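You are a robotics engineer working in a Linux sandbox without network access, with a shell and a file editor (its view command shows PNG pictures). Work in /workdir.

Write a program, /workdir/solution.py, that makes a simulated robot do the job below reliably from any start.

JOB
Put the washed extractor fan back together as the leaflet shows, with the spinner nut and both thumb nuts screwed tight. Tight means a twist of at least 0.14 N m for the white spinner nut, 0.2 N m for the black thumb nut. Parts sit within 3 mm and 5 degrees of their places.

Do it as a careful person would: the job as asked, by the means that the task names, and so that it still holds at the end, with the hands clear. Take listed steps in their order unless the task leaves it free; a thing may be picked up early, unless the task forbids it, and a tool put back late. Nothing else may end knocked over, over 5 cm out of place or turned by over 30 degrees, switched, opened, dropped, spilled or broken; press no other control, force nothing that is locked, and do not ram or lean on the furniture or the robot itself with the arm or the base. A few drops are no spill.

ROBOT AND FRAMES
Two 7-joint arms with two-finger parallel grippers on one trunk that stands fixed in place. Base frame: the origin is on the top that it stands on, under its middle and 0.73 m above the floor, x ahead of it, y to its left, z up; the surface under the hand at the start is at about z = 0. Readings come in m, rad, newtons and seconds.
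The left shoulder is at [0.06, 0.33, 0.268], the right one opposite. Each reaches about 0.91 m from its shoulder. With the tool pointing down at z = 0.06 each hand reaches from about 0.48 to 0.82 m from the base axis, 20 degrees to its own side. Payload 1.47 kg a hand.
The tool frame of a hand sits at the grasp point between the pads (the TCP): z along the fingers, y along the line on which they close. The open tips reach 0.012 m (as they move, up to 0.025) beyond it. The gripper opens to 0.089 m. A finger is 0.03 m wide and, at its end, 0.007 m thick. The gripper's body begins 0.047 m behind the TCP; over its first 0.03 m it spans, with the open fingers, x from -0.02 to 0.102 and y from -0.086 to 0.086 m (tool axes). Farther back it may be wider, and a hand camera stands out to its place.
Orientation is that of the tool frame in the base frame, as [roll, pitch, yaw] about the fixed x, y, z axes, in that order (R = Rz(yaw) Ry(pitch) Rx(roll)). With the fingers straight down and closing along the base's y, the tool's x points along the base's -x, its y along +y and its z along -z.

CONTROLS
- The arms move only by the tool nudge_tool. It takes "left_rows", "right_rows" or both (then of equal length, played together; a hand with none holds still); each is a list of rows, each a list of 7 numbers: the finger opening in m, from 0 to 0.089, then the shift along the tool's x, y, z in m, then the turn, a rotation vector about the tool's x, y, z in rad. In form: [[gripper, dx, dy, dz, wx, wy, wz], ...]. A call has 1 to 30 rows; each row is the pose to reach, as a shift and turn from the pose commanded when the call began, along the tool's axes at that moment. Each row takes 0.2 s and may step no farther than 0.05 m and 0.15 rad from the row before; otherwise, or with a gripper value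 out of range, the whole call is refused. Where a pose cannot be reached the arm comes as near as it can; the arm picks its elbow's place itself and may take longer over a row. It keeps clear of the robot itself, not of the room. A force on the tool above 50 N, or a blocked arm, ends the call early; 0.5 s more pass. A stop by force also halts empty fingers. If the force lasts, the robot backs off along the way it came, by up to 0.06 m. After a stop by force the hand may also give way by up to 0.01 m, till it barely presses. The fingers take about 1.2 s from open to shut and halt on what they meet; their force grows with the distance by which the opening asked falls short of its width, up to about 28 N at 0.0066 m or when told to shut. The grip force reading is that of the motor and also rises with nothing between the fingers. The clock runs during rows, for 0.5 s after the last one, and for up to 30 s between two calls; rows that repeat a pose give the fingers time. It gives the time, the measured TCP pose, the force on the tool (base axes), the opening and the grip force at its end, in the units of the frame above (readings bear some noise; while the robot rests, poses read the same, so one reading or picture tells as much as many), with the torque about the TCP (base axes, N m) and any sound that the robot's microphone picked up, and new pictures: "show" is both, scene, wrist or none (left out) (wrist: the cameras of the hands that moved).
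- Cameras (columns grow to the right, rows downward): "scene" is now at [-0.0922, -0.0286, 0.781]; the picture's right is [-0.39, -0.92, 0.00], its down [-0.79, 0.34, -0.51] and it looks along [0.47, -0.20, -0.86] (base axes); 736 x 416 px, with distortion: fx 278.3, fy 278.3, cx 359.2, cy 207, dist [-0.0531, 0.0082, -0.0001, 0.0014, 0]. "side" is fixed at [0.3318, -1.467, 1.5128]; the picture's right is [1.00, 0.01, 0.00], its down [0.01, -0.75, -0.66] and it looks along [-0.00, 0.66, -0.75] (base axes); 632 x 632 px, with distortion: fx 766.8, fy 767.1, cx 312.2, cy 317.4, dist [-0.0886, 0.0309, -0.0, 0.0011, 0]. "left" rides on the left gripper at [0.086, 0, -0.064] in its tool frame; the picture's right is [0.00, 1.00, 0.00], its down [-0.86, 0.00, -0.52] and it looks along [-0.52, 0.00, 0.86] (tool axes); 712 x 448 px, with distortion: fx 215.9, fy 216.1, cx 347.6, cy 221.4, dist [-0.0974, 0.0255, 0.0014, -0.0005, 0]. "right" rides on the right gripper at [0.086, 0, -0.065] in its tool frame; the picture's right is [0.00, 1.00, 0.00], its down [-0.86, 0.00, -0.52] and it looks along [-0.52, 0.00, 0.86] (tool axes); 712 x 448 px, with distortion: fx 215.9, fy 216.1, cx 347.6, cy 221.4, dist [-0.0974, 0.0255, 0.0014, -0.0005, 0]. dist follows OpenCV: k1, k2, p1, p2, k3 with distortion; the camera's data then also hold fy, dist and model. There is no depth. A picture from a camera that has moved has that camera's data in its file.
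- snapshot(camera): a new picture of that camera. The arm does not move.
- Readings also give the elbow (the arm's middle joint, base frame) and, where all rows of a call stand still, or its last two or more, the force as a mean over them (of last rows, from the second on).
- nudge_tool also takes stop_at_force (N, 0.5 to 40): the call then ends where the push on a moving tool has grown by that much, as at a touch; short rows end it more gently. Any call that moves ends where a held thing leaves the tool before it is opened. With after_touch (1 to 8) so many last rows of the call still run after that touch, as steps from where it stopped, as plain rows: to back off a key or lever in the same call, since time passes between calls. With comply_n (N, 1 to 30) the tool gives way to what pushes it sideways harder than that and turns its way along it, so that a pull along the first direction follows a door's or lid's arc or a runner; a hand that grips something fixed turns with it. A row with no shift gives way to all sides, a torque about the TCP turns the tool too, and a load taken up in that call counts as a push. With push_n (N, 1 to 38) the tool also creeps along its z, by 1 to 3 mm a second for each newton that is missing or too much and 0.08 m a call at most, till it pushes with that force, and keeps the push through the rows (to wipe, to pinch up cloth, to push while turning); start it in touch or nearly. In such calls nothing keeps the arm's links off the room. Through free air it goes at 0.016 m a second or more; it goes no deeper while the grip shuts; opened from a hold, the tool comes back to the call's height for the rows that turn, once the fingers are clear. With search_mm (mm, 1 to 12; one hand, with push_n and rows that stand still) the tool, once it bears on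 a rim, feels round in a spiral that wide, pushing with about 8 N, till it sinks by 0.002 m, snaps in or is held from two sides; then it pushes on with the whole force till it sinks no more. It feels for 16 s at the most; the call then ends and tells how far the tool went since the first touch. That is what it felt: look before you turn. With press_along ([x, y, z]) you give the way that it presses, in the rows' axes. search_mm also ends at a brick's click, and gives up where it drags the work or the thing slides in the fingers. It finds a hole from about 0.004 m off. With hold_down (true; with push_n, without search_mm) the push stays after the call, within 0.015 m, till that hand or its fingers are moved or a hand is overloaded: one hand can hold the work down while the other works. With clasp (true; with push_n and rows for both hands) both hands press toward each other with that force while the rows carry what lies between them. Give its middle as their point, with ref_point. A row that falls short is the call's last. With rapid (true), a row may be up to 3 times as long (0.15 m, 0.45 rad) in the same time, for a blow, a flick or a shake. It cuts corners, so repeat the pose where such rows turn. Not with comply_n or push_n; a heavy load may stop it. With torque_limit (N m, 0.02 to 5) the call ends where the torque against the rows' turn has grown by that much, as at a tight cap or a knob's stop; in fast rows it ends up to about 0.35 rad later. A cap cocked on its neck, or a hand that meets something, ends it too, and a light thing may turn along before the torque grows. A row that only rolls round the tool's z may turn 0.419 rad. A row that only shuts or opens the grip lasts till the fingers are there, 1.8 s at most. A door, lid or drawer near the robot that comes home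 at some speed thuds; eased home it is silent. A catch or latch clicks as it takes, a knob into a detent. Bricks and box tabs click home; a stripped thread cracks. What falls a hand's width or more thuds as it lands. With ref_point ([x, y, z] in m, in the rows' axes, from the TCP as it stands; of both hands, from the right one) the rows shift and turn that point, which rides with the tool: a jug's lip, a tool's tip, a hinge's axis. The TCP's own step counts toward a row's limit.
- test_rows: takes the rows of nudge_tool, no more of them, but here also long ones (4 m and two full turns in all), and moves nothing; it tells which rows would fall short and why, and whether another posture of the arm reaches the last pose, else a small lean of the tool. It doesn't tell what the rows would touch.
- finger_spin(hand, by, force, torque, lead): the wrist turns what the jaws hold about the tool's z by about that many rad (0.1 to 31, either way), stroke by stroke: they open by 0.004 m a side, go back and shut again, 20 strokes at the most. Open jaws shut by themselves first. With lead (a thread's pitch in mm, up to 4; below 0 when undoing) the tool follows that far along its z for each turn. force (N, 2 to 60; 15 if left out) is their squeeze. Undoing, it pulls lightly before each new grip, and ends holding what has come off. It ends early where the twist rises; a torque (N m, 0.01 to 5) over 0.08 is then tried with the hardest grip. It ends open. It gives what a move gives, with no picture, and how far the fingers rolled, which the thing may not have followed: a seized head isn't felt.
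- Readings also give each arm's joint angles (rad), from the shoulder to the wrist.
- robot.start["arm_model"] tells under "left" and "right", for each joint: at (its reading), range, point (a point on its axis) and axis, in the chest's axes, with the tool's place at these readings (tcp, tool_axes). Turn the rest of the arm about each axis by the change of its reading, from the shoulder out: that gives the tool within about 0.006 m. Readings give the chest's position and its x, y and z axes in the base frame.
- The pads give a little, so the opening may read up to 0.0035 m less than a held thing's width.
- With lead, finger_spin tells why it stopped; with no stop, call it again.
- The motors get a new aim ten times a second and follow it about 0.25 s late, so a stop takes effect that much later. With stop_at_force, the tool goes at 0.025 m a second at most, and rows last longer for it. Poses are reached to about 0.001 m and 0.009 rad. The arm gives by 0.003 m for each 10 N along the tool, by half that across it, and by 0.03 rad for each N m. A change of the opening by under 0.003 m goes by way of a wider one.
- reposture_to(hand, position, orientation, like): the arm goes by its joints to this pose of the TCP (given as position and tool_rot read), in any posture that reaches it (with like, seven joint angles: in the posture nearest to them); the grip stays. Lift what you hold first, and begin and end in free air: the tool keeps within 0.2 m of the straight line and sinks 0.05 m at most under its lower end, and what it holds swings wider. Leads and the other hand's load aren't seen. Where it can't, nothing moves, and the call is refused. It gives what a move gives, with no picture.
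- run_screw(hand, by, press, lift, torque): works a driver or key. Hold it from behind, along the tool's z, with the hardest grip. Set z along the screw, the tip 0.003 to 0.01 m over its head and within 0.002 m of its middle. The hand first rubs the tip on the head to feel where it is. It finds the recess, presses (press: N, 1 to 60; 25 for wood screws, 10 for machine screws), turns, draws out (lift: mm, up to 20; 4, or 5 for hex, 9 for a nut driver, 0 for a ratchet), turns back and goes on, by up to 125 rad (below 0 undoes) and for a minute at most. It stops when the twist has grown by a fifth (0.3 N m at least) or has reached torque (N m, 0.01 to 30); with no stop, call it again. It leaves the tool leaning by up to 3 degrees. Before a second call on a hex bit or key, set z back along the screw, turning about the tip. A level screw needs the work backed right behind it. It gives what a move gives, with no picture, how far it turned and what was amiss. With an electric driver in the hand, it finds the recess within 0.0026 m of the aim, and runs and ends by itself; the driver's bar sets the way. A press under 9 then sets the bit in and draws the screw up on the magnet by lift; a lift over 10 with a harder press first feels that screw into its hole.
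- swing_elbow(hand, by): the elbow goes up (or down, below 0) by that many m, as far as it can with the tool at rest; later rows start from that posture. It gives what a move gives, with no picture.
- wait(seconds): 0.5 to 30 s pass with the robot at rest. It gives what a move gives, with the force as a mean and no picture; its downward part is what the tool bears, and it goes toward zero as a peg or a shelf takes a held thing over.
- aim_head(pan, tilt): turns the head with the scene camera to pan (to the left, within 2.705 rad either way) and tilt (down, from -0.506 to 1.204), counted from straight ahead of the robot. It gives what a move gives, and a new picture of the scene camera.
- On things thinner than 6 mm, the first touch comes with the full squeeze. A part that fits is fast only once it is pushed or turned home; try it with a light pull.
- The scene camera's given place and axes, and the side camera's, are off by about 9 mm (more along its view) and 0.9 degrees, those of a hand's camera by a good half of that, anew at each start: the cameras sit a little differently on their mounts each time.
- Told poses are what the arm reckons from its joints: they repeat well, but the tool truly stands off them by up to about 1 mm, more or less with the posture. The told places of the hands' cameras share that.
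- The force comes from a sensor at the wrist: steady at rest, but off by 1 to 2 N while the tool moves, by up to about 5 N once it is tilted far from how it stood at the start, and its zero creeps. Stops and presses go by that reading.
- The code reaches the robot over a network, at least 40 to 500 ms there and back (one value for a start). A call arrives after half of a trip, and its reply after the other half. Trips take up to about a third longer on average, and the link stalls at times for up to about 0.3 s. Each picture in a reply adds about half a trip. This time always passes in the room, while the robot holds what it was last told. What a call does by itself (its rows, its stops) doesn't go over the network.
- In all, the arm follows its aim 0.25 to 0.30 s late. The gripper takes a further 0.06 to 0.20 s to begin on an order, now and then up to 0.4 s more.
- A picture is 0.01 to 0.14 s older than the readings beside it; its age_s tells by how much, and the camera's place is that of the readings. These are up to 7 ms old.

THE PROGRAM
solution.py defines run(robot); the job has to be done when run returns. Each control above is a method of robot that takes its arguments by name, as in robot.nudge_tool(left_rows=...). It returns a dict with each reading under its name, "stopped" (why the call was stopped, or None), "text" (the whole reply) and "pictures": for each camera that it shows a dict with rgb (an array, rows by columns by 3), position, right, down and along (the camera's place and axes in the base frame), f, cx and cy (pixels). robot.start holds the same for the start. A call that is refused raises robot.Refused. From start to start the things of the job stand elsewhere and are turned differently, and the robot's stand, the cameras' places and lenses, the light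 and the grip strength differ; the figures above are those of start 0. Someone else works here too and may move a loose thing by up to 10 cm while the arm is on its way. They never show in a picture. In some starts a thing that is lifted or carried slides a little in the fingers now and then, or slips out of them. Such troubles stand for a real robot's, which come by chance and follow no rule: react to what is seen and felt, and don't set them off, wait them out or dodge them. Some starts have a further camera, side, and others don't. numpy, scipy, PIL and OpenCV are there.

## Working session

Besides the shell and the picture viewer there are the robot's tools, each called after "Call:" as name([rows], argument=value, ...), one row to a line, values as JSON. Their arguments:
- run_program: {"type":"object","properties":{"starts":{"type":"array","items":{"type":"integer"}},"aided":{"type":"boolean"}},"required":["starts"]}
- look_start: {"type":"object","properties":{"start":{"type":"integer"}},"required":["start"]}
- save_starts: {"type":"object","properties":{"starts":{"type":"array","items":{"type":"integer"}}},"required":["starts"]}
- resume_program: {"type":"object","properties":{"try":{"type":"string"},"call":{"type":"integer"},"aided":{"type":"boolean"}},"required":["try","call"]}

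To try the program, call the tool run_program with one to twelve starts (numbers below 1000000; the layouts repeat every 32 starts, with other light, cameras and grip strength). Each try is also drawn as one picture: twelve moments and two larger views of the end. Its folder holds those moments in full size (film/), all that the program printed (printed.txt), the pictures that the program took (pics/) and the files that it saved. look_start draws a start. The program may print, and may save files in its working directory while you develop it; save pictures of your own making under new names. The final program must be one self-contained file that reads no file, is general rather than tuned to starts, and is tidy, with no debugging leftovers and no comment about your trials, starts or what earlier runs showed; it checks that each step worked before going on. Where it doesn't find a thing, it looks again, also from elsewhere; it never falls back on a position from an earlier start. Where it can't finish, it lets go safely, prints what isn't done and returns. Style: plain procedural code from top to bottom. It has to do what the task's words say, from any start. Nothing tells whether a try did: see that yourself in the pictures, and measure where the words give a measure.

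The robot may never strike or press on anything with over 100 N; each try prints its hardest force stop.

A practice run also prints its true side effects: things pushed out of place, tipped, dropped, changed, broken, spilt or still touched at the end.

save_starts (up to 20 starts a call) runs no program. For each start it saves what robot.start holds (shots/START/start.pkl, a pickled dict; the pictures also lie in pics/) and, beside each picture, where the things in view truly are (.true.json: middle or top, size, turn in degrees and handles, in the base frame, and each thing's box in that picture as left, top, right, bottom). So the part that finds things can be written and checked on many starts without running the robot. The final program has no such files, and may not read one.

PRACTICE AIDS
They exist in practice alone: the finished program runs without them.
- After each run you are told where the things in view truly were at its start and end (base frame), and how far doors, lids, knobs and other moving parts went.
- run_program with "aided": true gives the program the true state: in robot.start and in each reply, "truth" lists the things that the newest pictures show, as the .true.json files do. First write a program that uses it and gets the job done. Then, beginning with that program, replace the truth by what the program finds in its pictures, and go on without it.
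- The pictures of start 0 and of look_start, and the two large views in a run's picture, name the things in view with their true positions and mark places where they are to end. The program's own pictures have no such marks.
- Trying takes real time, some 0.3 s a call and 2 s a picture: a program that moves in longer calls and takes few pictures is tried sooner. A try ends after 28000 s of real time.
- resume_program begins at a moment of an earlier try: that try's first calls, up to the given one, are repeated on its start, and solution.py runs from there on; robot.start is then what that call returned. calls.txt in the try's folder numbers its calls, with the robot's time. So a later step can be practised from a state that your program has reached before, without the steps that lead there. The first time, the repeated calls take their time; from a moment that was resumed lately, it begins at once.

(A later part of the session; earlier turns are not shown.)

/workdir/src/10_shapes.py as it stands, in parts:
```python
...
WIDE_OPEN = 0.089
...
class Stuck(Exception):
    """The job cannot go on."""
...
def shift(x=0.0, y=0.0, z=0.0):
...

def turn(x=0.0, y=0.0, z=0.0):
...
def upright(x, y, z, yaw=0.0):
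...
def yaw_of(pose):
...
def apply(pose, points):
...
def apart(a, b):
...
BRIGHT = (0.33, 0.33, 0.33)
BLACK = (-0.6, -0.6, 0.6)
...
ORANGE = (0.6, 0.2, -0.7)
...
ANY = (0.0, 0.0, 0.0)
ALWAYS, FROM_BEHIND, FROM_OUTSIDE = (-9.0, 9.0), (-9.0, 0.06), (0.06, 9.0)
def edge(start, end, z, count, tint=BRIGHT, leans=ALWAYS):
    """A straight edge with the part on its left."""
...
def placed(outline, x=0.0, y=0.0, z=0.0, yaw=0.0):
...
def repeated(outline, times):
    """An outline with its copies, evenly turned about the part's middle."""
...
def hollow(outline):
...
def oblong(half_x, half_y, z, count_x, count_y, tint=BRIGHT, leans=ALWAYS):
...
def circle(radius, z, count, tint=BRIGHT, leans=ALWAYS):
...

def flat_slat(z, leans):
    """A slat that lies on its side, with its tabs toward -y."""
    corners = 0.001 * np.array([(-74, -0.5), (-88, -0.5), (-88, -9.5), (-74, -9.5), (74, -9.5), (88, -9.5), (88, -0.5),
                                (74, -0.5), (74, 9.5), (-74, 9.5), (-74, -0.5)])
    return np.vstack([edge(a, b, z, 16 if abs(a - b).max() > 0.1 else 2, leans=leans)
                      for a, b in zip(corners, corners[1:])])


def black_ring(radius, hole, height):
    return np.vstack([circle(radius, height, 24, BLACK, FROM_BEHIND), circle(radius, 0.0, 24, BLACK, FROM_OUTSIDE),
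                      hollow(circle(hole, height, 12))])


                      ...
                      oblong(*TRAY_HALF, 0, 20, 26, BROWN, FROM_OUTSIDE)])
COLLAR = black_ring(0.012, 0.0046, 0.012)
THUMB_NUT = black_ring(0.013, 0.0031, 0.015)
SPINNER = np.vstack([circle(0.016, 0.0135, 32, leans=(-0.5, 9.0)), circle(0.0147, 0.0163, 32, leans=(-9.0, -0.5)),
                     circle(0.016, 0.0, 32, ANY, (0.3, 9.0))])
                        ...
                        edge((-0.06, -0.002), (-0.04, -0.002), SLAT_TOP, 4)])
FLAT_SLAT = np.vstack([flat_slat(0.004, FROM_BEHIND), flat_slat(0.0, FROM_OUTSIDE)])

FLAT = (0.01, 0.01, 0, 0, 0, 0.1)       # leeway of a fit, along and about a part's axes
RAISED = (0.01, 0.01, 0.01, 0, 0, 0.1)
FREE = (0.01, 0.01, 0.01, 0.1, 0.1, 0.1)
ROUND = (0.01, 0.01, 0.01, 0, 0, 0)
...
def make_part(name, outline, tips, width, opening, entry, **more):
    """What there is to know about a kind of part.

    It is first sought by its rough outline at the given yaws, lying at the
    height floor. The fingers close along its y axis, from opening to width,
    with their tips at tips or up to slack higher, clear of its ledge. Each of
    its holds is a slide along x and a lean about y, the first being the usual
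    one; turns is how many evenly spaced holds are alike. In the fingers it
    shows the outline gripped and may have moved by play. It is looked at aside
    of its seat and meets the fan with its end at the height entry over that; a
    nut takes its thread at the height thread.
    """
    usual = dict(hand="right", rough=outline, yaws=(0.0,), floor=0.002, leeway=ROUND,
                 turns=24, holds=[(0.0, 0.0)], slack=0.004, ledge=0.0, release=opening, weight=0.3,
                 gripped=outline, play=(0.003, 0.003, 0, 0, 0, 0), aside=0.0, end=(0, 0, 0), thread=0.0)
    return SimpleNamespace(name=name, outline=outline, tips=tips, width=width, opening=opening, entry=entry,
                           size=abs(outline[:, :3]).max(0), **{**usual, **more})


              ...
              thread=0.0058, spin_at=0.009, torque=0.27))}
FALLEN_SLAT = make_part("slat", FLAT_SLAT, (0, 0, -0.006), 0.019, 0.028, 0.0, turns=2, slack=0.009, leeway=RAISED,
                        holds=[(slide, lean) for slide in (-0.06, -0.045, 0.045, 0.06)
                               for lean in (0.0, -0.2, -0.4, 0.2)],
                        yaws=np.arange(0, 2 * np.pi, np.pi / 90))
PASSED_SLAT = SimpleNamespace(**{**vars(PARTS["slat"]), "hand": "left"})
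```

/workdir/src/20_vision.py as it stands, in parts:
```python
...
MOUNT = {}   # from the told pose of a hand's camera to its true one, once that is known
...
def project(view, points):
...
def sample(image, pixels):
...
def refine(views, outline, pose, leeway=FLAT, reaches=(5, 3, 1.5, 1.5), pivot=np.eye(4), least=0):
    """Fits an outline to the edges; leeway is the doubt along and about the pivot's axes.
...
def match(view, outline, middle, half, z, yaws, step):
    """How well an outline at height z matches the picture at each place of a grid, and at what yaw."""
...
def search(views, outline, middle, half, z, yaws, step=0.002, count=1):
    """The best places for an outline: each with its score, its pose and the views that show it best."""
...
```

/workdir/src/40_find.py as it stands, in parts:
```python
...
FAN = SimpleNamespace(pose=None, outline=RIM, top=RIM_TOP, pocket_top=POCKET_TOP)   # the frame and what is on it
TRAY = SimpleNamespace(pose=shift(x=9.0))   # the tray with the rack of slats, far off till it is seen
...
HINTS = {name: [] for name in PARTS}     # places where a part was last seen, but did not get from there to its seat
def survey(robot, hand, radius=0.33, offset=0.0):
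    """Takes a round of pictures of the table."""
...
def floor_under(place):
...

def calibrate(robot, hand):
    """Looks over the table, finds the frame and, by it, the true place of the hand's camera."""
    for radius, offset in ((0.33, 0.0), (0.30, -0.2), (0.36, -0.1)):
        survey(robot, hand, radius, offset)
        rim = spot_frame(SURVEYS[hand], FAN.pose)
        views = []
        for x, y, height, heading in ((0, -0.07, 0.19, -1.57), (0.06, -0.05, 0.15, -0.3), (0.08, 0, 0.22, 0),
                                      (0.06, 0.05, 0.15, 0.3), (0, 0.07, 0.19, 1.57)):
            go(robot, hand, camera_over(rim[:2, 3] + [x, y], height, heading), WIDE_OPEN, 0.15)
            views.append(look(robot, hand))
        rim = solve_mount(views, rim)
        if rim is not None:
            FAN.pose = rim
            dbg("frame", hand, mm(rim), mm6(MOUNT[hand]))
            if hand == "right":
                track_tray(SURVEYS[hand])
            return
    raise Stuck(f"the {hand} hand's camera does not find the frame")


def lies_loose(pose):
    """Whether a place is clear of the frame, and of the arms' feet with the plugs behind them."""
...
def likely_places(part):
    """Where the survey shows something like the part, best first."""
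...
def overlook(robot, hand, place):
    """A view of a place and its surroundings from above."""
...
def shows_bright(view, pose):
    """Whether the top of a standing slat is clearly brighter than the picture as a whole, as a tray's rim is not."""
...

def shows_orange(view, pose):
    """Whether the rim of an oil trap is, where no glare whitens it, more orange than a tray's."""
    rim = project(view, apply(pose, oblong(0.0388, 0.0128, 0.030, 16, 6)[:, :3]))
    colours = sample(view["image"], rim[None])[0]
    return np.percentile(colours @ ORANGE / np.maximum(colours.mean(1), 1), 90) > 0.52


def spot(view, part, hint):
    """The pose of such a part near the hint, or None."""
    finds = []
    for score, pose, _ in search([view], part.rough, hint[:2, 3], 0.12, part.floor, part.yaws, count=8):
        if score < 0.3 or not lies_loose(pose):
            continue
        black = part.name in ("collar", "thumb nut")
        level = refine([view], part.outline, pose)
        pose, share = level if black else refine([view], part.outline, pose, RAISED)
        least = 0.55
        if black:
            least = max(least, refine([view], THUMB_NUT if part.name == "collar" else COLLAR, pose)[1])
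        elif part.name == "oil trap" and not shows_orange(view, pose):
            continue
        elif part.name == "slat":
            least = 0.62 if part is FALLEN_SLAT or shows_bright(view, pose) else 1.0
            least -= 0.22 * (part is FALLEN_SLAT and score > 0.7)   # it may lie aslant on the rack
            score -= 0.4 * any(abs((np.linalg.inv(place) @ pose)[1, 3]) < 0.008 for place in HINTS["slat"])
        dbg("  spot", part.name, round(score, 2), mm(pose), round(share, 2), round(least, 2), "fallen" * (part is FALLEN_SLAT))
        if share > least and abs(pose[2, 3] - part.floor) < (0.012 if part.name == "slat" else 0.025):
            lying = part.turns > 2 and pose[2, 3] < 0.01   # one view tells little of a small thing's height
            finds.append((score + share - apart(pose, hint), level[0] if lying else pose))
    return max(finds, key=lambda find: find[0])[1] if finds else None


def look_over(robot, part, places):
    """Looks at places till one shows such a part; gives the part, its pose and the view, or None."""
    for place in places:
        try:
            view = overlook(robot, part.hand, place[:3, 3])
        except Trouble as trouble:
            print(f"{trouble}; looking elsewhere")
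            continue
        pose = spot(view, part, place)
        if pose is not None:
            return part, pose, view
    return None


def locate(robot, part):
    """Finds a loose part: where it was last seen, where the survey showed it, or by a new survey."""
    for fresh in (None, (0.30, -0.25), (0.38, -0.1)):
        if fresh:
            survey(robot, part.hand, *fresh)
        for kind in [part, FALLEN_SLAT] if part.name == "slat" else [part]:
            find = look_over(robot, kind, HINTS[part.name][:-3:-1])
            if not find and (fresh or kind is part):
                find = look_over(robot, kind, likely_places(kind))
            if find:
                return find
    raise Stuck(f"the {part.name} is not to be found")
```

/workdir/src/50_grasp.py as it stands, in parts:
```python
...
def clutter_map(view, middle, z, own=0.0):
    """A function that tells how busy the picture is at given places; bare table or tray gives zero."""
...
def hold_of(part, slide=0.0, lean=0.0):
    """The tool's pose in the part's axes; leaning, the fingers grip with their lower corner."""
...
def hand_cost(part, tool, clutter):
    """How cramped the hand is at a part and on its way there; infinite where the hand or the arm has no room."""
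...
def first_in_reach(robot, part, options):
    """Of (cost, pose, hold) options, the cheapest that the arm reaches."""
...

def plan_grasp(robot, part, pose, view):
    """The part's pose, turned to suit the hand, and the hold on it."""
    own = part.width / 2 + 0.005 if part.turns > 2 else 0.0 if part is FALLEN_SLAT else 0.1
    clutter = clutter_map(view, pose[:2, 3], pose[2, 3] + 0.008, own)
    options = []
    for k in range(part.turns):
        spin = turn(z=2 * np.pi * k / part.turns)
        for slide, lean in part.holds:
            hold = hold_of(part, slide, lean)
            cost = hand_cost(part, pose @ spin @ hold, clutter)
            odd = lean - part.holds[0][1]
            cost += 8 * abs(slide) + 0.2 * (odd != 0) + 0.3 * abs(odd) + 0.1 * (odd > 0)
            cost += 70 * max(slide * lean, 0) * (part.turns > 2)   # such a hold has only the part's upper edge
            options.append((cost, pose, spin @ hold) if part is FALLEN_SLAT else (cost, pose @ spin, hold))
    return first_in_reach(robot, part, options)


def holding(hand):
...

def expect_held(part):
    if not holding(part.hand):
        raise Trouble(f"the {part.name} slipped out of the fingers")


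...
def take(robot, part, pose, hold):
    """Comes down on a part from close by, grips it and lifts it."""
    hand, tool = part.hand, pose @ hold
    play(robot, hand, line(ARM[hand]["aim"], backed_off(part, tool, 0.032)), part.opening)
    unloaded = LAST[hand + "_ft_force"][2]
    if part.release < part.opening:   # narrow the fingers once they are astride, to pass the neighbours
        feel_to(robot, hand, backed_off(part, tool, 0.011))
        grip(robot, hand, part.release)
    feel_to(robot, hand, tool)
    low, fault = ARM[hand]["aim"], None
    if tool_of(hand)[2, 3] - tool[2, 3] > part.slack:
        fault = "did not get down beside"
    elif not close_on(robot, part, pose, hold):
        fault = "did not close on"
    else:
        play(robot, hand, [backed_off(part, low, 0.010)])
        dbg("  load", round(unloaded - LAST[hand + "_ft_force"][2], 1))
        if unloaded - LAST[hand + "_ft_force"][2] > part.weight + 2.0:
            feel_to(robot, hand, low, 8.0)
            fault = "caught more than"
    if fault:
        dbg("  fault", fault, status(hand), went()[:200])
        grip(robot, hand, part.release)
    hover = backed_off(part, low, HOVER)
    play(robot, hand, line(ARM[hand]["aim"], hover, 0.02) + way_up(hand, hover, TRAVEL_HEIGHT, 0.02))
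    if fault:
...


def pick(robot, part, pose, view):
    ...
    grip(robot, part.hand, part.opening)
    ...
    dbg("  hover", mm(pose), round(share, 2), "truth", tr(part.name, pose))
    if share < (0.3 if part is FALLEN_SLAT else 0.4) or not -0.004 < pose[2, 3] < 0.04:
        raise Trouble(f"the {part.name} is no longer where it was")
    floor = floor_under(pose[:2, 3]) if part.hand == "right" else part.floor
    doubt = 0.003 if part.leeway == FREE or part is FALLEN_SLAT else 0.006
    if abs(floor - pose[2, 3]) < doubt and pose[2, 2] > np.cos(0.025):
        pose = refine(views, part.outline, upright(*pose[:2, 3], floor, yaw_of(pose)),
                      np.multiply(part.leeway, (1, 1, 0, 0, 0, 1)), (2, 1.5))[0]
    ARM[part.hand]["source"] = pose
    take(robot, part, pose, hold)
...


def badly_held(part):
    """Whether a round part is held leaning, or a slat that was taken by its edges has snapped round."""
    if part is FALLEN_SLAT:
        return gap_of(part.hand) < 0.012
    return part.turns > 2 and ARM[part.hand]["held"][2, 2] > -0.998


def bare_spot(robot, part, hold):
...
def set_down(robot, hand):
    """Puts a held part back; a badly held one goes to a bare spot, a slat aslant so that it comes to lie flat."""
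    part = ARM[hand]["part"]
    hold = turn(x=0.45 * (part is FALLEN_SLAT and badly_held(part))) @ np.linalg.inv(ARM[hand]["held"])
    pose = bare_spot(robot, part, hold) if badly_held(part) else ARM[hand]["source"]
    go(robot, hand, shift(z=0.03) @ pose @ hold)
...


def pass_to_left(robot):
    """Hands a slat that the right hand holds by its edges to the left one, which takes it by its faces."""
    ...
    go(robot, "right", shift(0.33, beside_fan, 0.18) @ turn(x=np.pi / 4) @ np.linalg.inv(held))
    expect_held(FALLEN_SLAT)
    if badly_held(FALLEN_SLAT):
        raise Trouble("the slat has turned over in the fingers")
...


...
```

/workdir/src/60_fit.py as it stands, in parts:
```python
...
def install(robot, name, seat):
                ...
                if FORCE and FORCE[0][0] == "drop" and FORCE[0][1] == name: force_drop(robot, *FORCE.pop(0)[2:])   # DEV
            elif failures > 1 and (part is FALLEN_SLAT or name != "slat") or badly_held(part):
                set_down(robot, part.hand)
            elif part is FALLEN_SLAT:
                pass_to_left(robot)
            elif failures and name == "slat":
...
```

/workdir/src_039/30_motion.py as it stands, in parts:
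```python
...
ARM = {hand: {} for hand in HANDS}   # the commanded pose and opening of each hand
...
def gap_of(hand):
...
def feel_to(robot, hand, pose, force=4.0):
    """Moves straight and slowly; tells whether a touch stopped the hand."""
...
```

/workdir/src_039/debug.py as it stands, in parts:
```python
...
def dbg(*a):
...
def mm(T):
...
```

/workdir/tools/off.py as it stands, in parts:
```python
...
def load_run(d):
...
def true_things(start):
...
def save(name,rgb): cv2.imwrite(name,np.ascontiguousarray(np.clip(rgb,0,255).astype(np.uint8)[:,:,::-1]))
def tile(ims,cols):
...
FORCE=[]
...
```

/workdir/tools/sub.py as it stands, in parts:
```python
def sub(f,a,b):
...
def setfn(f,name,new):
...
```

View /workdir/v/a.png

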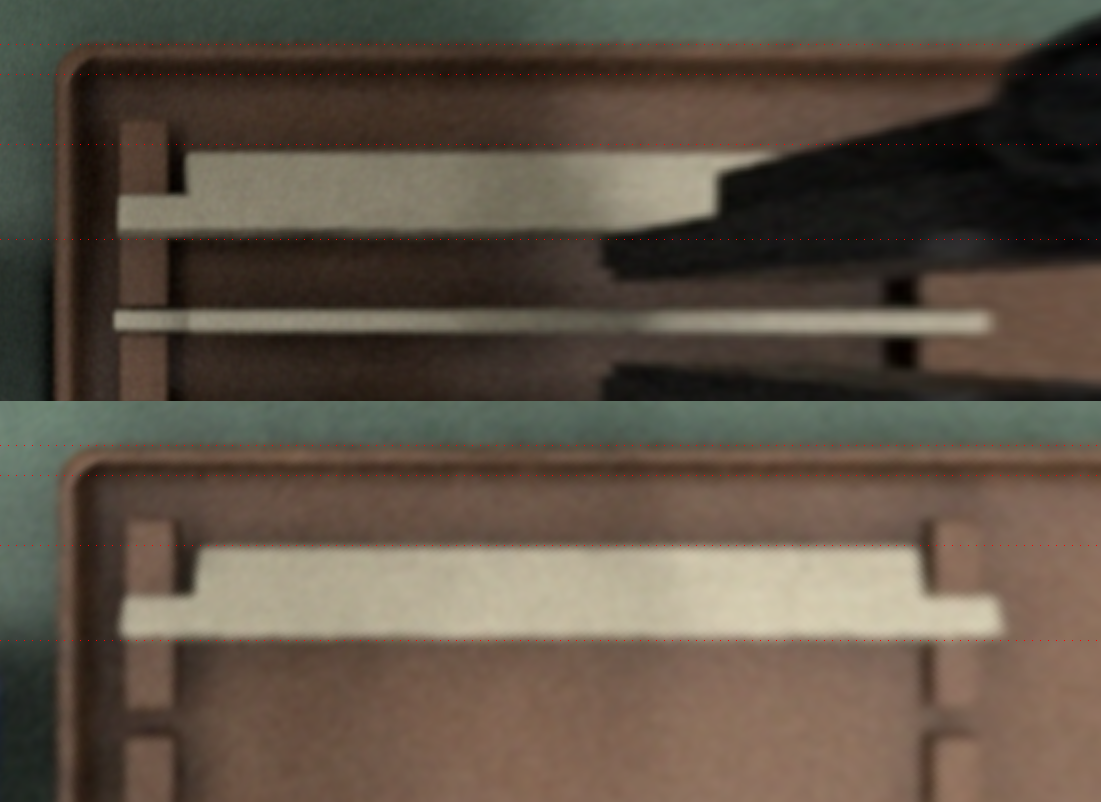

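```bash
cd /workdir; cat > /tmp/s3.py <<'E'
exec(open('/workdir/tools/off.py').read())
import re
ims=[]
for run in ('039_start187','039_start190'):
    V=load_run(run)
    for l in open(f'runs/{run}/log.txt'):
        m=re.match(r'\[\d+ c\d+ v(\d+)\]\s+(hover|in hand.*nominal) \[([^\]]*)\]',l)
        if m and V[int(m[1])]['tag'] in('spinner nut','collar'):
            v=V[int(m[1])]; p=np.array(m[3].split(),float)[:3]/1000+[0,0,.008]
            u=project(v,p).astype(int); r=50
            g=1.6 if v['tag']=='collar' else 1
            ims.append(cv2.resize(np.clip(v['rgb'][max(u[1]-r,0):u[1]+r,u[0]-r:u[0]+r].astype(float)*g,0,255).astype(np.uint8),None,fx=4,fy=4,interpolation=cv2.INTER_CUBIC))
save('v/a.png',tile(ims,4))
for t in true_things(27):
    if any(k in t['name'] for k in ('spinner','collar','thumb','oil')): print(t)
E
python3 /tmp/s3.py; cat src/debug.py | head -24; sed -n 37,56p src/debug.py; cat tools/build.sh
```

```text
{'name': 'black shaft collar', 'centre': [0.422, -0.49, 0.01], 'size': [0.024, 0.024, 0.012], 'yaw': -135.0, 'tilt': 0, 'foot_top_z': [0.004, 0.016], 'box': [-49, 78, 10, 107]}
{'name': 'orange oil trap', 'centre': [0.451, -0.578, 0.019], 'size': [0.08, 0.028, 0.03], 'yaw': -160.0, 'tilt': 0, 'foot_top_z': [0.004, 0.034], 'box': [-333, 27, -8, 155]}
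{'name': 'white spinner nut', 'centre': [0.453, -0.425, 0.014], 'size': [0.032, 0.032, 0.02], 'yaw': -90.0, 'tilt': 0, 'foot_top_z': [0.004, 0.024], 'box': [42, 112, 86, 139]}
{'name': 'black thumb nut', 'centre': [0.103, -0.534, 0.008], 'size': [0.027, 0.027, 0.015], 'yaw': -36.0, 'tilt': 0, 'foot_top_z': [0.0, 0.015]}


import pickle as _pk, time as _tm, copy as _cp
np.set_printoptions(suppress=True, linewidth=200)
_views = []
_look = look
def look(robot, hand):
    v = _look(robot, hand)
    _views.append({**{k: x for k, x in v.items() if k != 'image'}, 'mount': MOUNT.get(hand, np.eye(4)).copy(), 't': LAST['time_s'], 'tag': _tag[0], 'call': _count[0]})
    _pk.dump(_views, open('views.pkl', 'wb'))
    return v
_tag = ['']
_count = [0]
_truth = {}
_log = open('log.txt', 'w')
def dbg(*a):
    print(f"[{LAST.get('time_s', 0):.0f} c{_count[0]} v{len(_views) - 1}]", *a, file=_log, flush=True)
def mm(T):
    return np.round(np.r_[T[:3, 3] * 1000, np.degrees(yaw_of(T))], 1)
def mm6(T):
    s = as_step(T)
    return np.round(np.r_[s[:3] * 1000, np.degrees(s[3:])], 1)
def truth(name):
    return [t for t in _truth.get('now', []) if name in t['name']]
            except self.Refused as e:
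                print(_count[0], name, 'REFUSED', e, kw, file=self._calls, flush=True); raise
            _count[0] += 1
            if out.get('truth'): _truth['now'] = out['truth']
            short = {k: (f'{len(v)} rows, last {np.round(v[-1], 4)}' if k.endswith('_rows') else v) for k, v in kw.items()}
            print('##', _count[0], name, short, '\n', out.get('text', '') if name != 'snapshot' else '', file=self._calls, flush=True)
            return out
        return call
def checkpoint(name, **more):
    _pk.dump({'MOUNT': MOUNT, 'ARM': ARM, 'JOB': globals().get('JOB', {}), 'FAN': vars(FAN), 'TAKEN': TAKEN, 'TRAY': TRAY.pose, 'HINTS': HINTS, 'SURVEYS': {h: [{**v, 'image': v['image'].astype(np.float16)} for v in vs] for h, vs in SURVEYS.items()}, 'count': _count[0], 'LAST': {k: v for k, v in LAST.items() if k != 'pictures'}, **more}, open(f'ck_{name}.pkl', 'wb'))
    dbg('checkpoint', name)
def restore(robot, path):
    import glob
    s = _pk.load(open(glob.glob('/workdir/runs/' + path + '.pkl')[0], 'rb'))
    MOUNT.update({h: m for h, m in s['MOUNT'].items() if not np.array_equal(m, np.eye(4))}); ARM.update({h: {'gauged': False, **a} for h, a in s['ARM'].items()}); globals().setdefault('JOB', {}).update(s['JOB']); _count[0] = s['count']
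    vars(FAN).update(s['FAN']); TAKEN.extend(s['TAKEN']); SURVEYS.update({h: [{**v, 'image': v['image'].astype(np.float32)} for v in vs] for h, vs in s['SURVEYS'].items()})
    LAST.update(s['LAST']); LAST.update(robot.start); HINTS.update(s.get('HINTS', {}))
    if 'TRAY' in s: TRAY.pose = s['TRAY']
    elif 'right' in SURVEYS: track_tray(SURVEYS['right'])
    return s
#!/bin/bash
# build.sh main_file [nodebug]
cd /workdir
if [ -z "$2" ]; then cat src/[0-9]*.py src/debug.py $1 > solution.py; else cat src/[0-9]*.py $1 > solution.py; fi
python3 -c "import ast;ast.parse(open('solution.py').read())"
```

View /workdir/v/a.png

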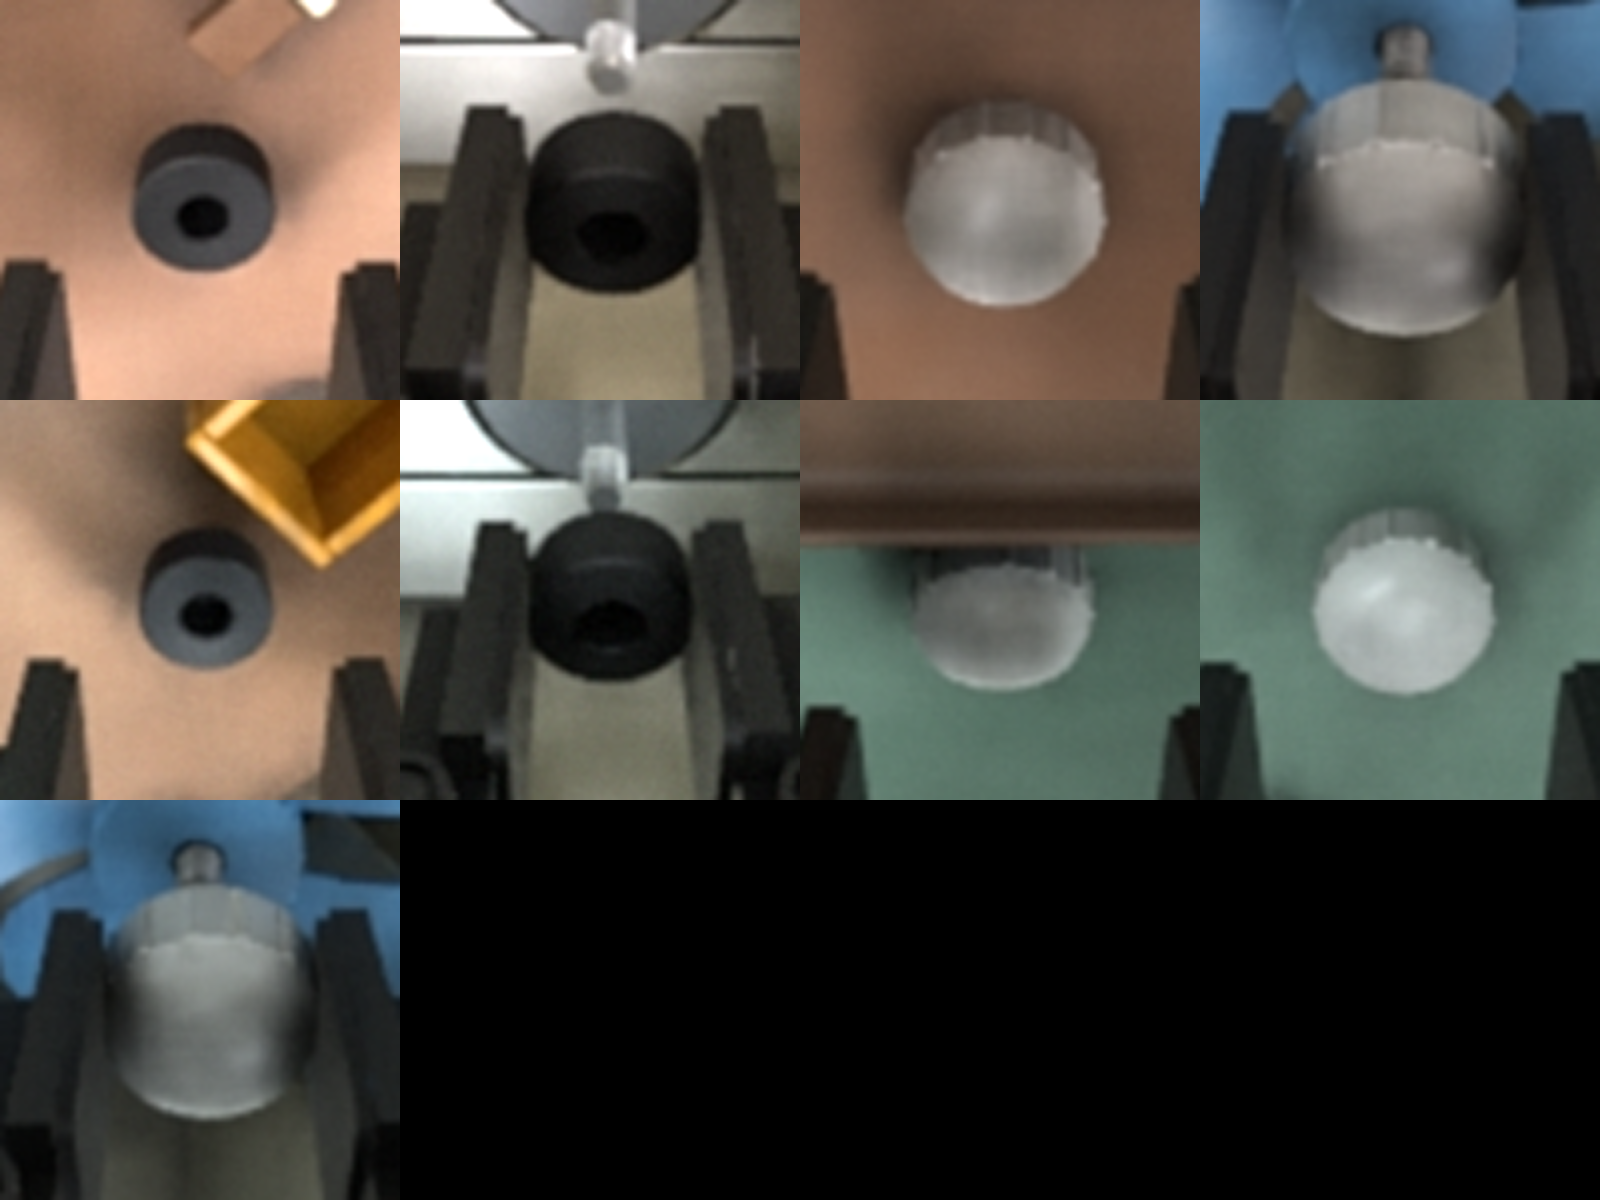

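```bash
cd /workdir; cat > /tmp/e8.py <<'E'
exec(open('/workdir/tools/sub.py').read())
# ---- shapes
setfn('10_shapes.py','flat_slat','''
def flat_slat(z, leans):
    """A slat that lies on its side, with its tabs toward -y."""
    corners = 0.001 * np.array([(-74, -0.5), (-88, -0.5), (-88, -9.5), (-74, -9.5), (74, -9.5), (88, -9.5), (88, -0.5),
                                (74, -0.5), (74, 9.5), (-74, 9.5), (-74, -0.5)])
    return np.vstack([edge(a, b, z, 16 if abs(a - b).max() > 0.1 else 3, leans=leans)
                      for a, b in zip(corners, corners[1:])])
''')
setfn('10_shapes.py','black_ring','''
def black_ring(radius, bottom, top):
    return np.vstack([circle(radius, top, 24, BLACK, FROM_BEHIND), circle(radius, bottom, 24, BLACK, FROM_OUTSIDE)])


def flanks(radius, start, end, axis, count, tint):
    """The sides of a cylinder that lies along x, with its axis at a height."""
    return np.vstack([edge((end, radius), (start, radius), axis, count, tint),
                      edge((start, -radius), (end, -radius), axis, count, tint)])


def face(radius, x, out, axis, tint, across=(-0.8, -0.55, -0.3, 0.0, 0.3, 0.55, 0.8)):
    """The end of such a cylinder: its upper arc, or from outside its lower one."""
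    return np.array([[x, radius * y, axis + up * radius * np.sqrt(1 - y * y), out, 0, *tint, *leans]
                     for y in across for up, leans in ((1, FROM_BEHIND), (-1, FROM_OUTSIDE))])
''')
sub('10_shapes.py','''COLLAR = black_ring(0.012, 0.0046, 0.012)
THUMB_NUT = black_ring(0.013, 0.0031, 0.015)
''','''COLLAR = np.vstack([black_ring(0.012, 0.0, 0.012), hollow(circle(0.0046, 0.012, 12))])
THUMB_NUT = np.vstack([black_ring(0.013, 0.004, 0.015), hollow(circle(0.0031, 0.015, 12))])
''')
sub('10_shapes.py','''FLAT_SLAT = np.vstack([flat_slat(0.004, FROM_BEHIND), flat_slat(0.0, FROM_OUTSIDE)])
''','''
# Parts as they may lie after a fall; one on its side has its underside toward x.
FLAT_SLAT = flat_slat(0.004, ALWAYS)
PROPPED_SLAT = np.c_[apply(shift(z=0.0037) @ turn(x=-0.4), FLAT_SLAT[:, :3]), FLAT_SLAT[:, 3:]]   # tabs on the rack
COLLAR_ON_SIDE = repeated(np.vstack([flanks(0.012, 0.0, 0.006, 0.012, 3, BLACK), face(0.012, 0.006, 1, 0.012, BLACK)]), 2)
THUMB_NUT_ON_SIDE = np.vstack([
    flanks(0.013, -0.0075, 0.0035, 0.013, 5, BLACK), face(0.013, -0.0075, -1, 0.013, BLACK),
    face(0.013, 0.0035, 1, 0.013, BLACK, (-0.85, -0.7, 0.7, 0.85)), face(0.007, 0.0075, 1, 0.013, BLACK)])
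THUMB_NUT_UPTURNED = np.vstack([black_ring(0.013, 0.0, 0.011), circle(0.007, 0.015, 16, ANY),
                                hollow(circle(0.0031, 0.015, 12))])
SPINNER_ON_SIDE = np.vstack([flanks(0.016, -0.0035, 0.010, 0.016, 5, BRIGHT), face(0.016, 0.010, 1, 0.016, BRIGHT),
                             placed(circle(0.023, 0.016, 36)[15:22], x=0.013)])
SPINNER_UPTURNED = np.vstack([circle(0.016, 0.020, 32), hollow(circle(0.004, 0.020, 16))])
TRAP_UPSET = np.vstack([oblong(0.0145, 0.040, 0.029, 8, 16, ORANGE, FROM_BEHIND),
                        oblong(0.0145, 0.040, 0.029, 8, 16, ANY, FROM_OUTSIDE)])
''')
sub('10_shapes.py','''turns=24, holds=[(0.0, 0.0)], slack=0.004, ledge=0.0, release=opening, weight=0.3,
                 gripped=outline, play=(0.003, 0.003, 0, 0, 0, 0), aside=0.0, end=(0, 0, 0), thread=0.0)''',
'''turns=24, holds=[(0.0, 0.0)], slack=0.004, ledge=0.0, release=opening, weight=0.3,
                 gripped=outline, play=(0.003, 0.003, 0, 0, 0, 0), aside=0.0, end=(0, 0, 0), thread=0.0,
                 fallen=False, upset=False)''')
s=open('/workdir/src/10_shapes.py').read()
i=s.index('FALLEN_SLAT = make_part'); j=s.index('PASSED_SLAT = ')
s=s[:i]+s[j:]
s=s.rstrip('\n')+'''


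def fallen_slat(outline):
    """A slat on its side; the right hand takes it by its edges, near one end, and passes it to the left one."""
    return make_part("slat", outline, (0, 0, 0.0035), 0.019, 0.028, 0.0, fallen=True, turns=1, slack=0.001,
                     holds=[(slide, lean) for lean in (0, -0.2, 0.2, -0.4, 0.4) for slide in (-0.06, -0.045, 0.045, 0.06)],
                     yaws=np.arange(0, 2 * np.pi, np.pi / 90), leeway=RAISED)


def upset_part(name, outline, width, turns):
    """A part on its side or head; it is taken with the hand leaning one way and put down leaning the other."""
    return make_part(name, outline, (0, 0, 0.004), width, min(width + 0.012, WIDE_OPEN), 0.0, upset=True, turns=turns,
                     holds=[(-0.004, lean) for lean in (-0.75, -0.5, -0.25, 0.0)],
                     yaws=np.arange(0, 2 * np.pi / turns, np.pi / 24), leeway=ROUND if turns > 2 else RAISED)


DROPPED = {"collar": [upset_part("collar", COLLAR_ON_SIDE, 0.0236, 2)],
           "spinner nut": [upset_part("spinner nut", SPINNER_ON_SIDE, 0.0318, 1),
                           upset_part("spinner nut", SPINNER_UPTURNED, 0.0318, 24)],
           "oil trap": [upset_part("oil trap", TRAP_UPSET, 0.080, 2)],
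           "slat": [fallen_slat(FLAT_SLAT), fallen_slat(PROPPED_SLAT)],
           "thumb nut": [upset_part("thumb nut", THUMB_NUT_ON_SIDE, 0.0256, 1),
                         upset_part("thumb nut", THUMB_NUT_UPTURNED, 0.0256, 24)]}
'''
open('/workdir/src/10_shapes.py','w').write(s)
# ---- find
sub('40_find.py','''def calibrate(robot, hand):''','''def at_rest(part, pose):
    """A pose like the given one, level on what such a part usually lies on."""
    return upright(*pose[:2, 3], floor_under(pose[:2, 3]) if part.hand == "right" else part.floor, yaw_of(pose))


def calibrate(robot, hand):''')
setfn('40_find.py','spot','''
def spot(view, part, hint):
    """Where a view shows such a part near the hint: each find with its merit, the part and its pose."""
    finds = []
    for score, pose, _ in search([view], part.rough, hint[:2, 3], 0.12, part.floor, part.yaws, count=8):
        if score < 0.3 or not lies_loose(pose):
            continue
        black = part.name in ("collar", "thumb nut")
        level = refine([view], part.outline, at_rest(part, pose))
        pose, share = level if black else refine([view], part.outline, pose, RAISED)
        least = 0.55
        if black:
            least = max(least, refine([view], THUMB_NUT if part.name == "collar" else COLLAR, pose)[1])
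        elif part.name == "oil trap" and not shows_orange(view, part, pose):
            continue
        elif part.name == "slat":
            least = 0.62 if part.fallen or shows_bright(view, pose) else 1.0
            score -= 0.4 * any(abs((np.linalg.inv(place) @ pose)[1, 3]) < 0.008 for place in HINTS["slat"])
        dbg("  spot", part.name, round(score, 2), mm(pose), round(share, 2), round(least, 2), kind_of(part))
        if share > least and abs(pose[2, 3] - part.floor) < (0.012 if part.name == "slat" else 0.025):
            lying = (part.turns != 2 or part.upset) and pose[2, 3] < 0.01   # one view tells little of the height
            finds.append((score + share - apart(pose, hint), part, level[0] if lying else pose))
    return finds
''')
setfn('40_find.py','shows_orange','''
def shows_orange(view, part, pose):
    """Whether the top of an oil trap is, where no glare whitens it, more orange than a tray's rim."""
    rim = project(view, apply(pose, oblong(*part.size[:2] - 0.0012, part.size[2], 12, 12)[:, :3]))
    colours = sample(view["image"], rim[None])[0]
    return np.percentile(colours @ ORANGE / np.maximum(colours.mean(1), 1), 90) > 0.52
''')
setfn('40_find.py','look_over','''
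def look_over(robot, kinds, places):
    """Looks at places till one shows a part of those kinds; gives its kind, its pose and the view, or None."""
    for place in places:
        try:
            view = overlook(robot, kinds[0].hand, place[:3, 3])
        except Trouble as trouble:
            print(f"{trouble}; looking elsewhere")
            continue
        finds = [find for kind in kinds for find in spot(view, kind, place)]
        if finds:
            return *max(finds, key=lambda find: find[0])[1:], view
    return None
''')
setfn('40_find.py','locate','''
def locate(robot, part):
    """Finds a loose part: where it was last seen, where the survey showed it, or by a new survey."""
    groups = [[part] + DROPPED.get(part.name, []) * bool(HINTS[part.name])]
    if part.name == "slat":   # those that stand go first, which makes room around a fallen one
        groups = [[part], DROPPED["slat"]]
    if "fallen only" in FORCE: groups = groups[1:]   # DEV
    for fresh in (None, (0.30, -0.25), (0.38, -0.1)):
        if fresh:
            survey(robot, part.hand, *fresh)
        for kinds in groups:
            find = look_over(robot, kinds, HINTS[part.name][:-3:-1])
            for kind in kinds:
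                if not find and (fresh or kind is part):
                    find = look_over(robot, kinds, likely_places(kind))
            if find:
                return find
    raise Stuck(f"the {part.name} is not to be found")
''')
# ---- grasp
setfn('50_grasp.py','plan_grasp','''
def plan_grasp(robot, part, pose, view):
    """The part's pose, turned to suit the hand, and the hold on it."""
    own = 0.0 if part.fallen else part.width / 2 + 0.005 if part.turns > 2 or part.upset else 0.1
    clutter = clutter_map(view, pose[:2, 3], pose[2, 3] + 0.008, own)
    ways = [(pose @ turn(z=2 * np.pi * k / part.turns), 0.0) for k in range(part.turns)]
    options = []
    for turned, flip in ways + [(pose, np.pi)] * (part.turns == 1):
        for slide, lean in part.holds:
            hold = hold_of(part, slide, lean) @ turn(z=flip)
            cost = hand_cost(part, turned @ hold, clutter)
            odd = lean - part.holds[0][1]
            cost += 8 * abs(slide) + 0.2 * (odd != 0) + 0.3 * abs(odd) + 0.1 * (odd > 0)
            cost += 70 * max(slide * lean, 0) * (part.turns > 2 and not part.upset)   # has only the part's upper edge
            options.append((cost, turned, hold))
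    return first_in_reach(robot, part, options)
''')
sub('50_grasp.py','''    feel_to(robot, hand, tool)
    low, fault''','''    feel_to(robot, hand, shift(z=-0.006 * part.fallen) @ tool)   # a fallen slat is gripped as low as there is room
    low, fault''')
sub('50_grasp.py','''    if share < (0.3 if part is FALLEN_SLAT else 0.4) or''','''    if share < (0.3 if part.fallen else 0.4) or''')
sub('50_grasp.py','''    floor = floor_under(pose[:2, 3]) if part.hand == "right" else part.floor
    doubt = 0.003 if part.leeway == FREE or part is FALLEN_SLAT else 0.006
    if abs(floor - pose[2, 3]) < doubt and pose[2, 2] > np.cos(0.025):
        pose = refine(views, part.outline, upright(*pose[:2, 3], floor, yaw_of(pose)),
                      np.multiply(part.leeway, (1, 1, 0, 0, 0, 1)), (2, 1.5))[0]
''','''    level = at_rest(part, pose)
    if abs(level[2, 3] - pose[2, 3]) < (0.003 if part.leeway == FREE else 0.006) and pose[2, 2] > np.cos(0.025):
        pose = refine(views, part.outline, level, np.multiply(part.leeway, (1, 1, 0, 0, 0, 1)), (2, 1.5))[0]
''')
setfn('50_grasp.py','badly_held','''
def badly_held(part):
    """Whether a part is held upset, a round one leaning, or a slat that was taken by its edges has snapped round."""
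    if part.fallen:
        return gap_of(part.hand) < 0.012
    return part.upset or part.turns > 2 and ARM[part.hand]["held"][2, 2] > -0.998
''')
sub('50_grasp.py','''    """Puts a held part back; a badly held one goes to a bare spot, a slat aslant so that it comes to lie flat."""
    part = ARM[hand]["part"]
    hold = turn(x=0.45 * (part is FALLEN_SLAT and badly_held(part))) @ np.linalg.inv(ARM[hand]["held"])
''','''    """Puts a held part back; a badly held one goes to a bare spot, where a slat or an upset part is tipped over."""
    part = ARM[hand]["part"]
    hold = turn(x=0.45 * (part.fallen and badly_held(part))) @ np.linalg.inv(ARM[hand]["held"])
    if part.upset:
        hold = hold_of(part, 0.0, np.copysign(0.55, hold[0, 0]))
''')
sub('50_grasp.py','def pass_to_left(robot):','def pass_to_left(robot, part):')
sub('50_grasp.py','''    expect_held(FALLEN_SLAT)
    if badly_held(FALLEN_SLAT):''','''    expect_held(part)
    if badly_held(part):''')
sub('60_fit.py','(part is FALLEN_SLAT or name != "slat")','(part.fallen or name != "slat")')
sub('60_fit.py','''            elif part is FALLEN_SLAT:
                pass_to_left(robot)''','''            elif part.fallen:
                pass_to_left(robot, part)''')
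E
python3 /tmp/e8.py; grep -n FALLEN_SLAT src/*.py
cat >> src/debug.py <<'E'
def kind_of(part):
    return 'kind%d' % ([id(k) for k in DROPPED.get(part.name, [])] + [id(part)]).index(id(part)) if part.fallen or part.upset else ''
E
echo 'def kind_of(part): return ("kind%d" % [id(k) for k in DROPPED[part.name]].index(id(part))) if part.fallen or part.upset else ""' >> tools/off.py
cat > /tmp/t_fall.py <<'E'
exec(open('/workdir/tools/off.py').read())
import re,time
for run in ('029_start33','032_start33','033_start82','038_start134','039_start76'):
    V=load_run(run); seen=set(); n=0
    for l in open(f'runs/{run}/log.txt'):
        m=re.match(r'\[\d+ c\d+ v(\d+)\]\s+tray \[([^\]]*)\] (\S+)',l)
        if m and float(m[3])>.6: t=np.array(m[2].split(),float); TRAY.pose=upright(*t[:3]/1000,np.radians(t[3]))
        m=re.match(r'\[\d+ c\d+ v(\d+)\]\s+spot slat \S+ \[([^\]]*)\].*fallen',l)
        if m and m[1] not in seen and n<3:
            seen.add(m[1]); n+=1; v=V[int(m[1])]; MOUNT['right']=v['mount']; p=np.array(m[2].split(),float)
            FAN.pose=shift(9,9)
            print(run,m[1],p); t0=time.time()
            _d=dbg; dbg=lambda *a:None
            f=sorted([x for k in DROPPED['slat'] for x in spot(v,k,upright(*p[:3]/1000))],key=lambda x:-x[0]); dbg=_d
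            for x in f[:4]: print('    ',round(x[0],2),kind_of(x[1]),mm(x[2]))
            print('    time',round(time.time()-t0,1))
        if 'hover' in l and n and 'truth' in l and '(' in l and re.search(r', (9\d|8\d|1\d\d|[67]\d)\)\]',l): print('   ',l.strip()[:150])
E
python3 /tmp/t_fall.py
```

```text
029_start33 8 [ 371.  -424.1   36.9  179.6]
    time 1.5
029_start33 9 [ 328.3 -463.6   -6.1  179.2]
    time 2.2
029_start33 10 [ 227.7 -337.     1.2  -90.7]
    time 1.4
032_start33 4 [ 330.3 -340.4    7.2   89.5]
     1.76 kind1 [ 332.6 -340.3    4.    89.6]
     1.2 kind1 [ 329.8 -326.     4.   -90. ]
    time 1.6
032_start33 16 [ 330.4 -340.6    7.3   89.6]
     1.79 kind1 [ 333.  -340.2    4.    89.6]
    time 1.6
032_start33 17 [ 331.1 -340.8    7.9   89.5]
     1.79 kind1 [ 332.6 -340.4    4.    89.5]
     1.73 kind0 [ 331.1 -341.2    4.    89.4]
     1.32 kind0 [ 331.  -353.     4.   -90.6]
     1.22 kind1 [ 329.5 -355.2    4.   -90.6]
    time 1.5
    [754 c324 v18]   hover [ 330.8 -340.6    6.8   89.4] 0.81 truth [([332, -340], [4, 15], 0.0, 113)]
033_start82 76 [ 215.4 -590.3   -9.2  -94.8]
     1.75 kind1 [ 212.8 -587.     4.   -94.8]
     1.24 kind1 [ 214.3 -602.2    4.    85.2]
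     1.19 kind1 [ 216.7 -572.6    4.    85.1]
     1.1 kind1 [ 210.4 -616.8    4.   -94.7]
    time 1.7
    [717 c317 v77]   hover [ 213.5 -587.3    7.6  -94.9] 0.4 truth [([214, -587], [4, 18], -5.0, 115)]
033_start82 83 [ 214.9 -587.3    6.7  -94.9]
     1.78 kind1 [ 212.8 -586.6    4.   -95. ]
    time 1.8
    [742 c332 v84]   hover [ 213.6 -587.     7.3  -94.9] 0.4 truth [([214, -587], [4, 18], -5.0, 115)]
033_start82 90 [ 214.8 -587.5    6.1  -94.9]
     1.71 kind1 [ 212.6 -586.9    4.   -94.9]
     1.08 kind1 [ 210.1 -616.8    4.   -94.9]
    time 1.8
    [769 c349 v92]   hover [ 213.4 -586.5    7.5  -94.8] 0.42 truth [([214, -587], [4, 18], -5.0, 115)]
    [830 c380 v96]   hover [ 215.1 -582.6    3.6  -95.1] 0.82 truth [([214, -588], [4, 23], -5.0, 180)]
038_start134 79 [ 312.2 -586.8    9.7   90.2]
     1.79 kind1 [ 313.8 -587.     4.    90.3]
     1.69 kind0 [ 312.7 -587.3    4.    90.2]
     1.35 kind0 [ 312.8 -602.6    4.   -89.8]
     1.25 kind0 [ 312.6 -573.4    4.   -89.8]
    time 1.7
    [701 c400 v80]   hover [ 312.6 -586.9    5.6   90.2] 0.77 truth [([311, -588], [4, 15], 0.0, 113)]
038_start134 85 [ 313.4 -586.5    8.4   90.2]
     1.71 kind1 [ 314.8 -586.7    4.    90.2]
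     1.69 kind0 [ 313.8 -586.8    4.    90.3]
     1.29 kind0 [ 313.8 -603.1    4.   -89.7]
     1.23 kind0 [ 313.7 -573.     4.   -89.8]
    time 1.4
    [796 c439 v86]   hover [ 313.6 -585.7    6.2   90.2] 0.81 truth [([312, -588], [4, 15], 0.0, 113)]
038_start134 91 [ 315.3 -587.4    7.5   90.4]
     1.73 kind1 [ 316.5 -587.1    4.    90.4]
     1.7 kind0 [ 314.8 -586.7   10.3   90.4]
     1.3 kind0 [ 315.6 -603.5    4.    90.4]
     1.27 kind1 [ 316.6 -602.     4.    90.4]
    time 1.4
    [886 c478 v92]   hover [ 315.2 -587.4    7.6   90.5] 0.63 truth [([314, -588], [4, 15], 0.0, 114)]
    [978 c517 v98]   hover [ 315.3 -587.5    6.6   90.4] 0.71 truth [([314, -588], [4, 15], 0.0, 113)]
039_start76 85 [ 198.3 -588.2    7.7   90.1]
     1.74 kind1 [ 199.7 -587.8    4.    90. ]
     1.69 kind0 [ 198.5 -588.1    4.    90. ]
     1.24 kind0 [ 198.4 -602.6    4.    89.9]
     1.23 kind0 [ 198.5 -574.5    4.   -90. ]
    time 1.9
039_start76 90 [ 198.  -587.4    9.7   90. ]
     1.76 kind1 [ 199.5 -587.7    4.    90. ]
     1.67 kind0 [ 198.7 -587.8    4.    90. ]
     1.24 kind0 [ 198.6 -602.3    4.    89.9]
     1.24 kind1 [ 199.5 -602.     4.    90. ]
    time 1.4
039_start76 95 [ 198.2 -588.9    8.1   89.9]
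     1.75 kind1 [ 199.4 -588.4    4.    89.9]
     1.68 kind0 [ 198.6 -588.2    4.    89.9]
     1.28 kind0 [ 198.6 -602.9    4.    90. ]
     1.24 kind1 [ 199.4 -602.3    4.    90. ]
    time 1.5
```

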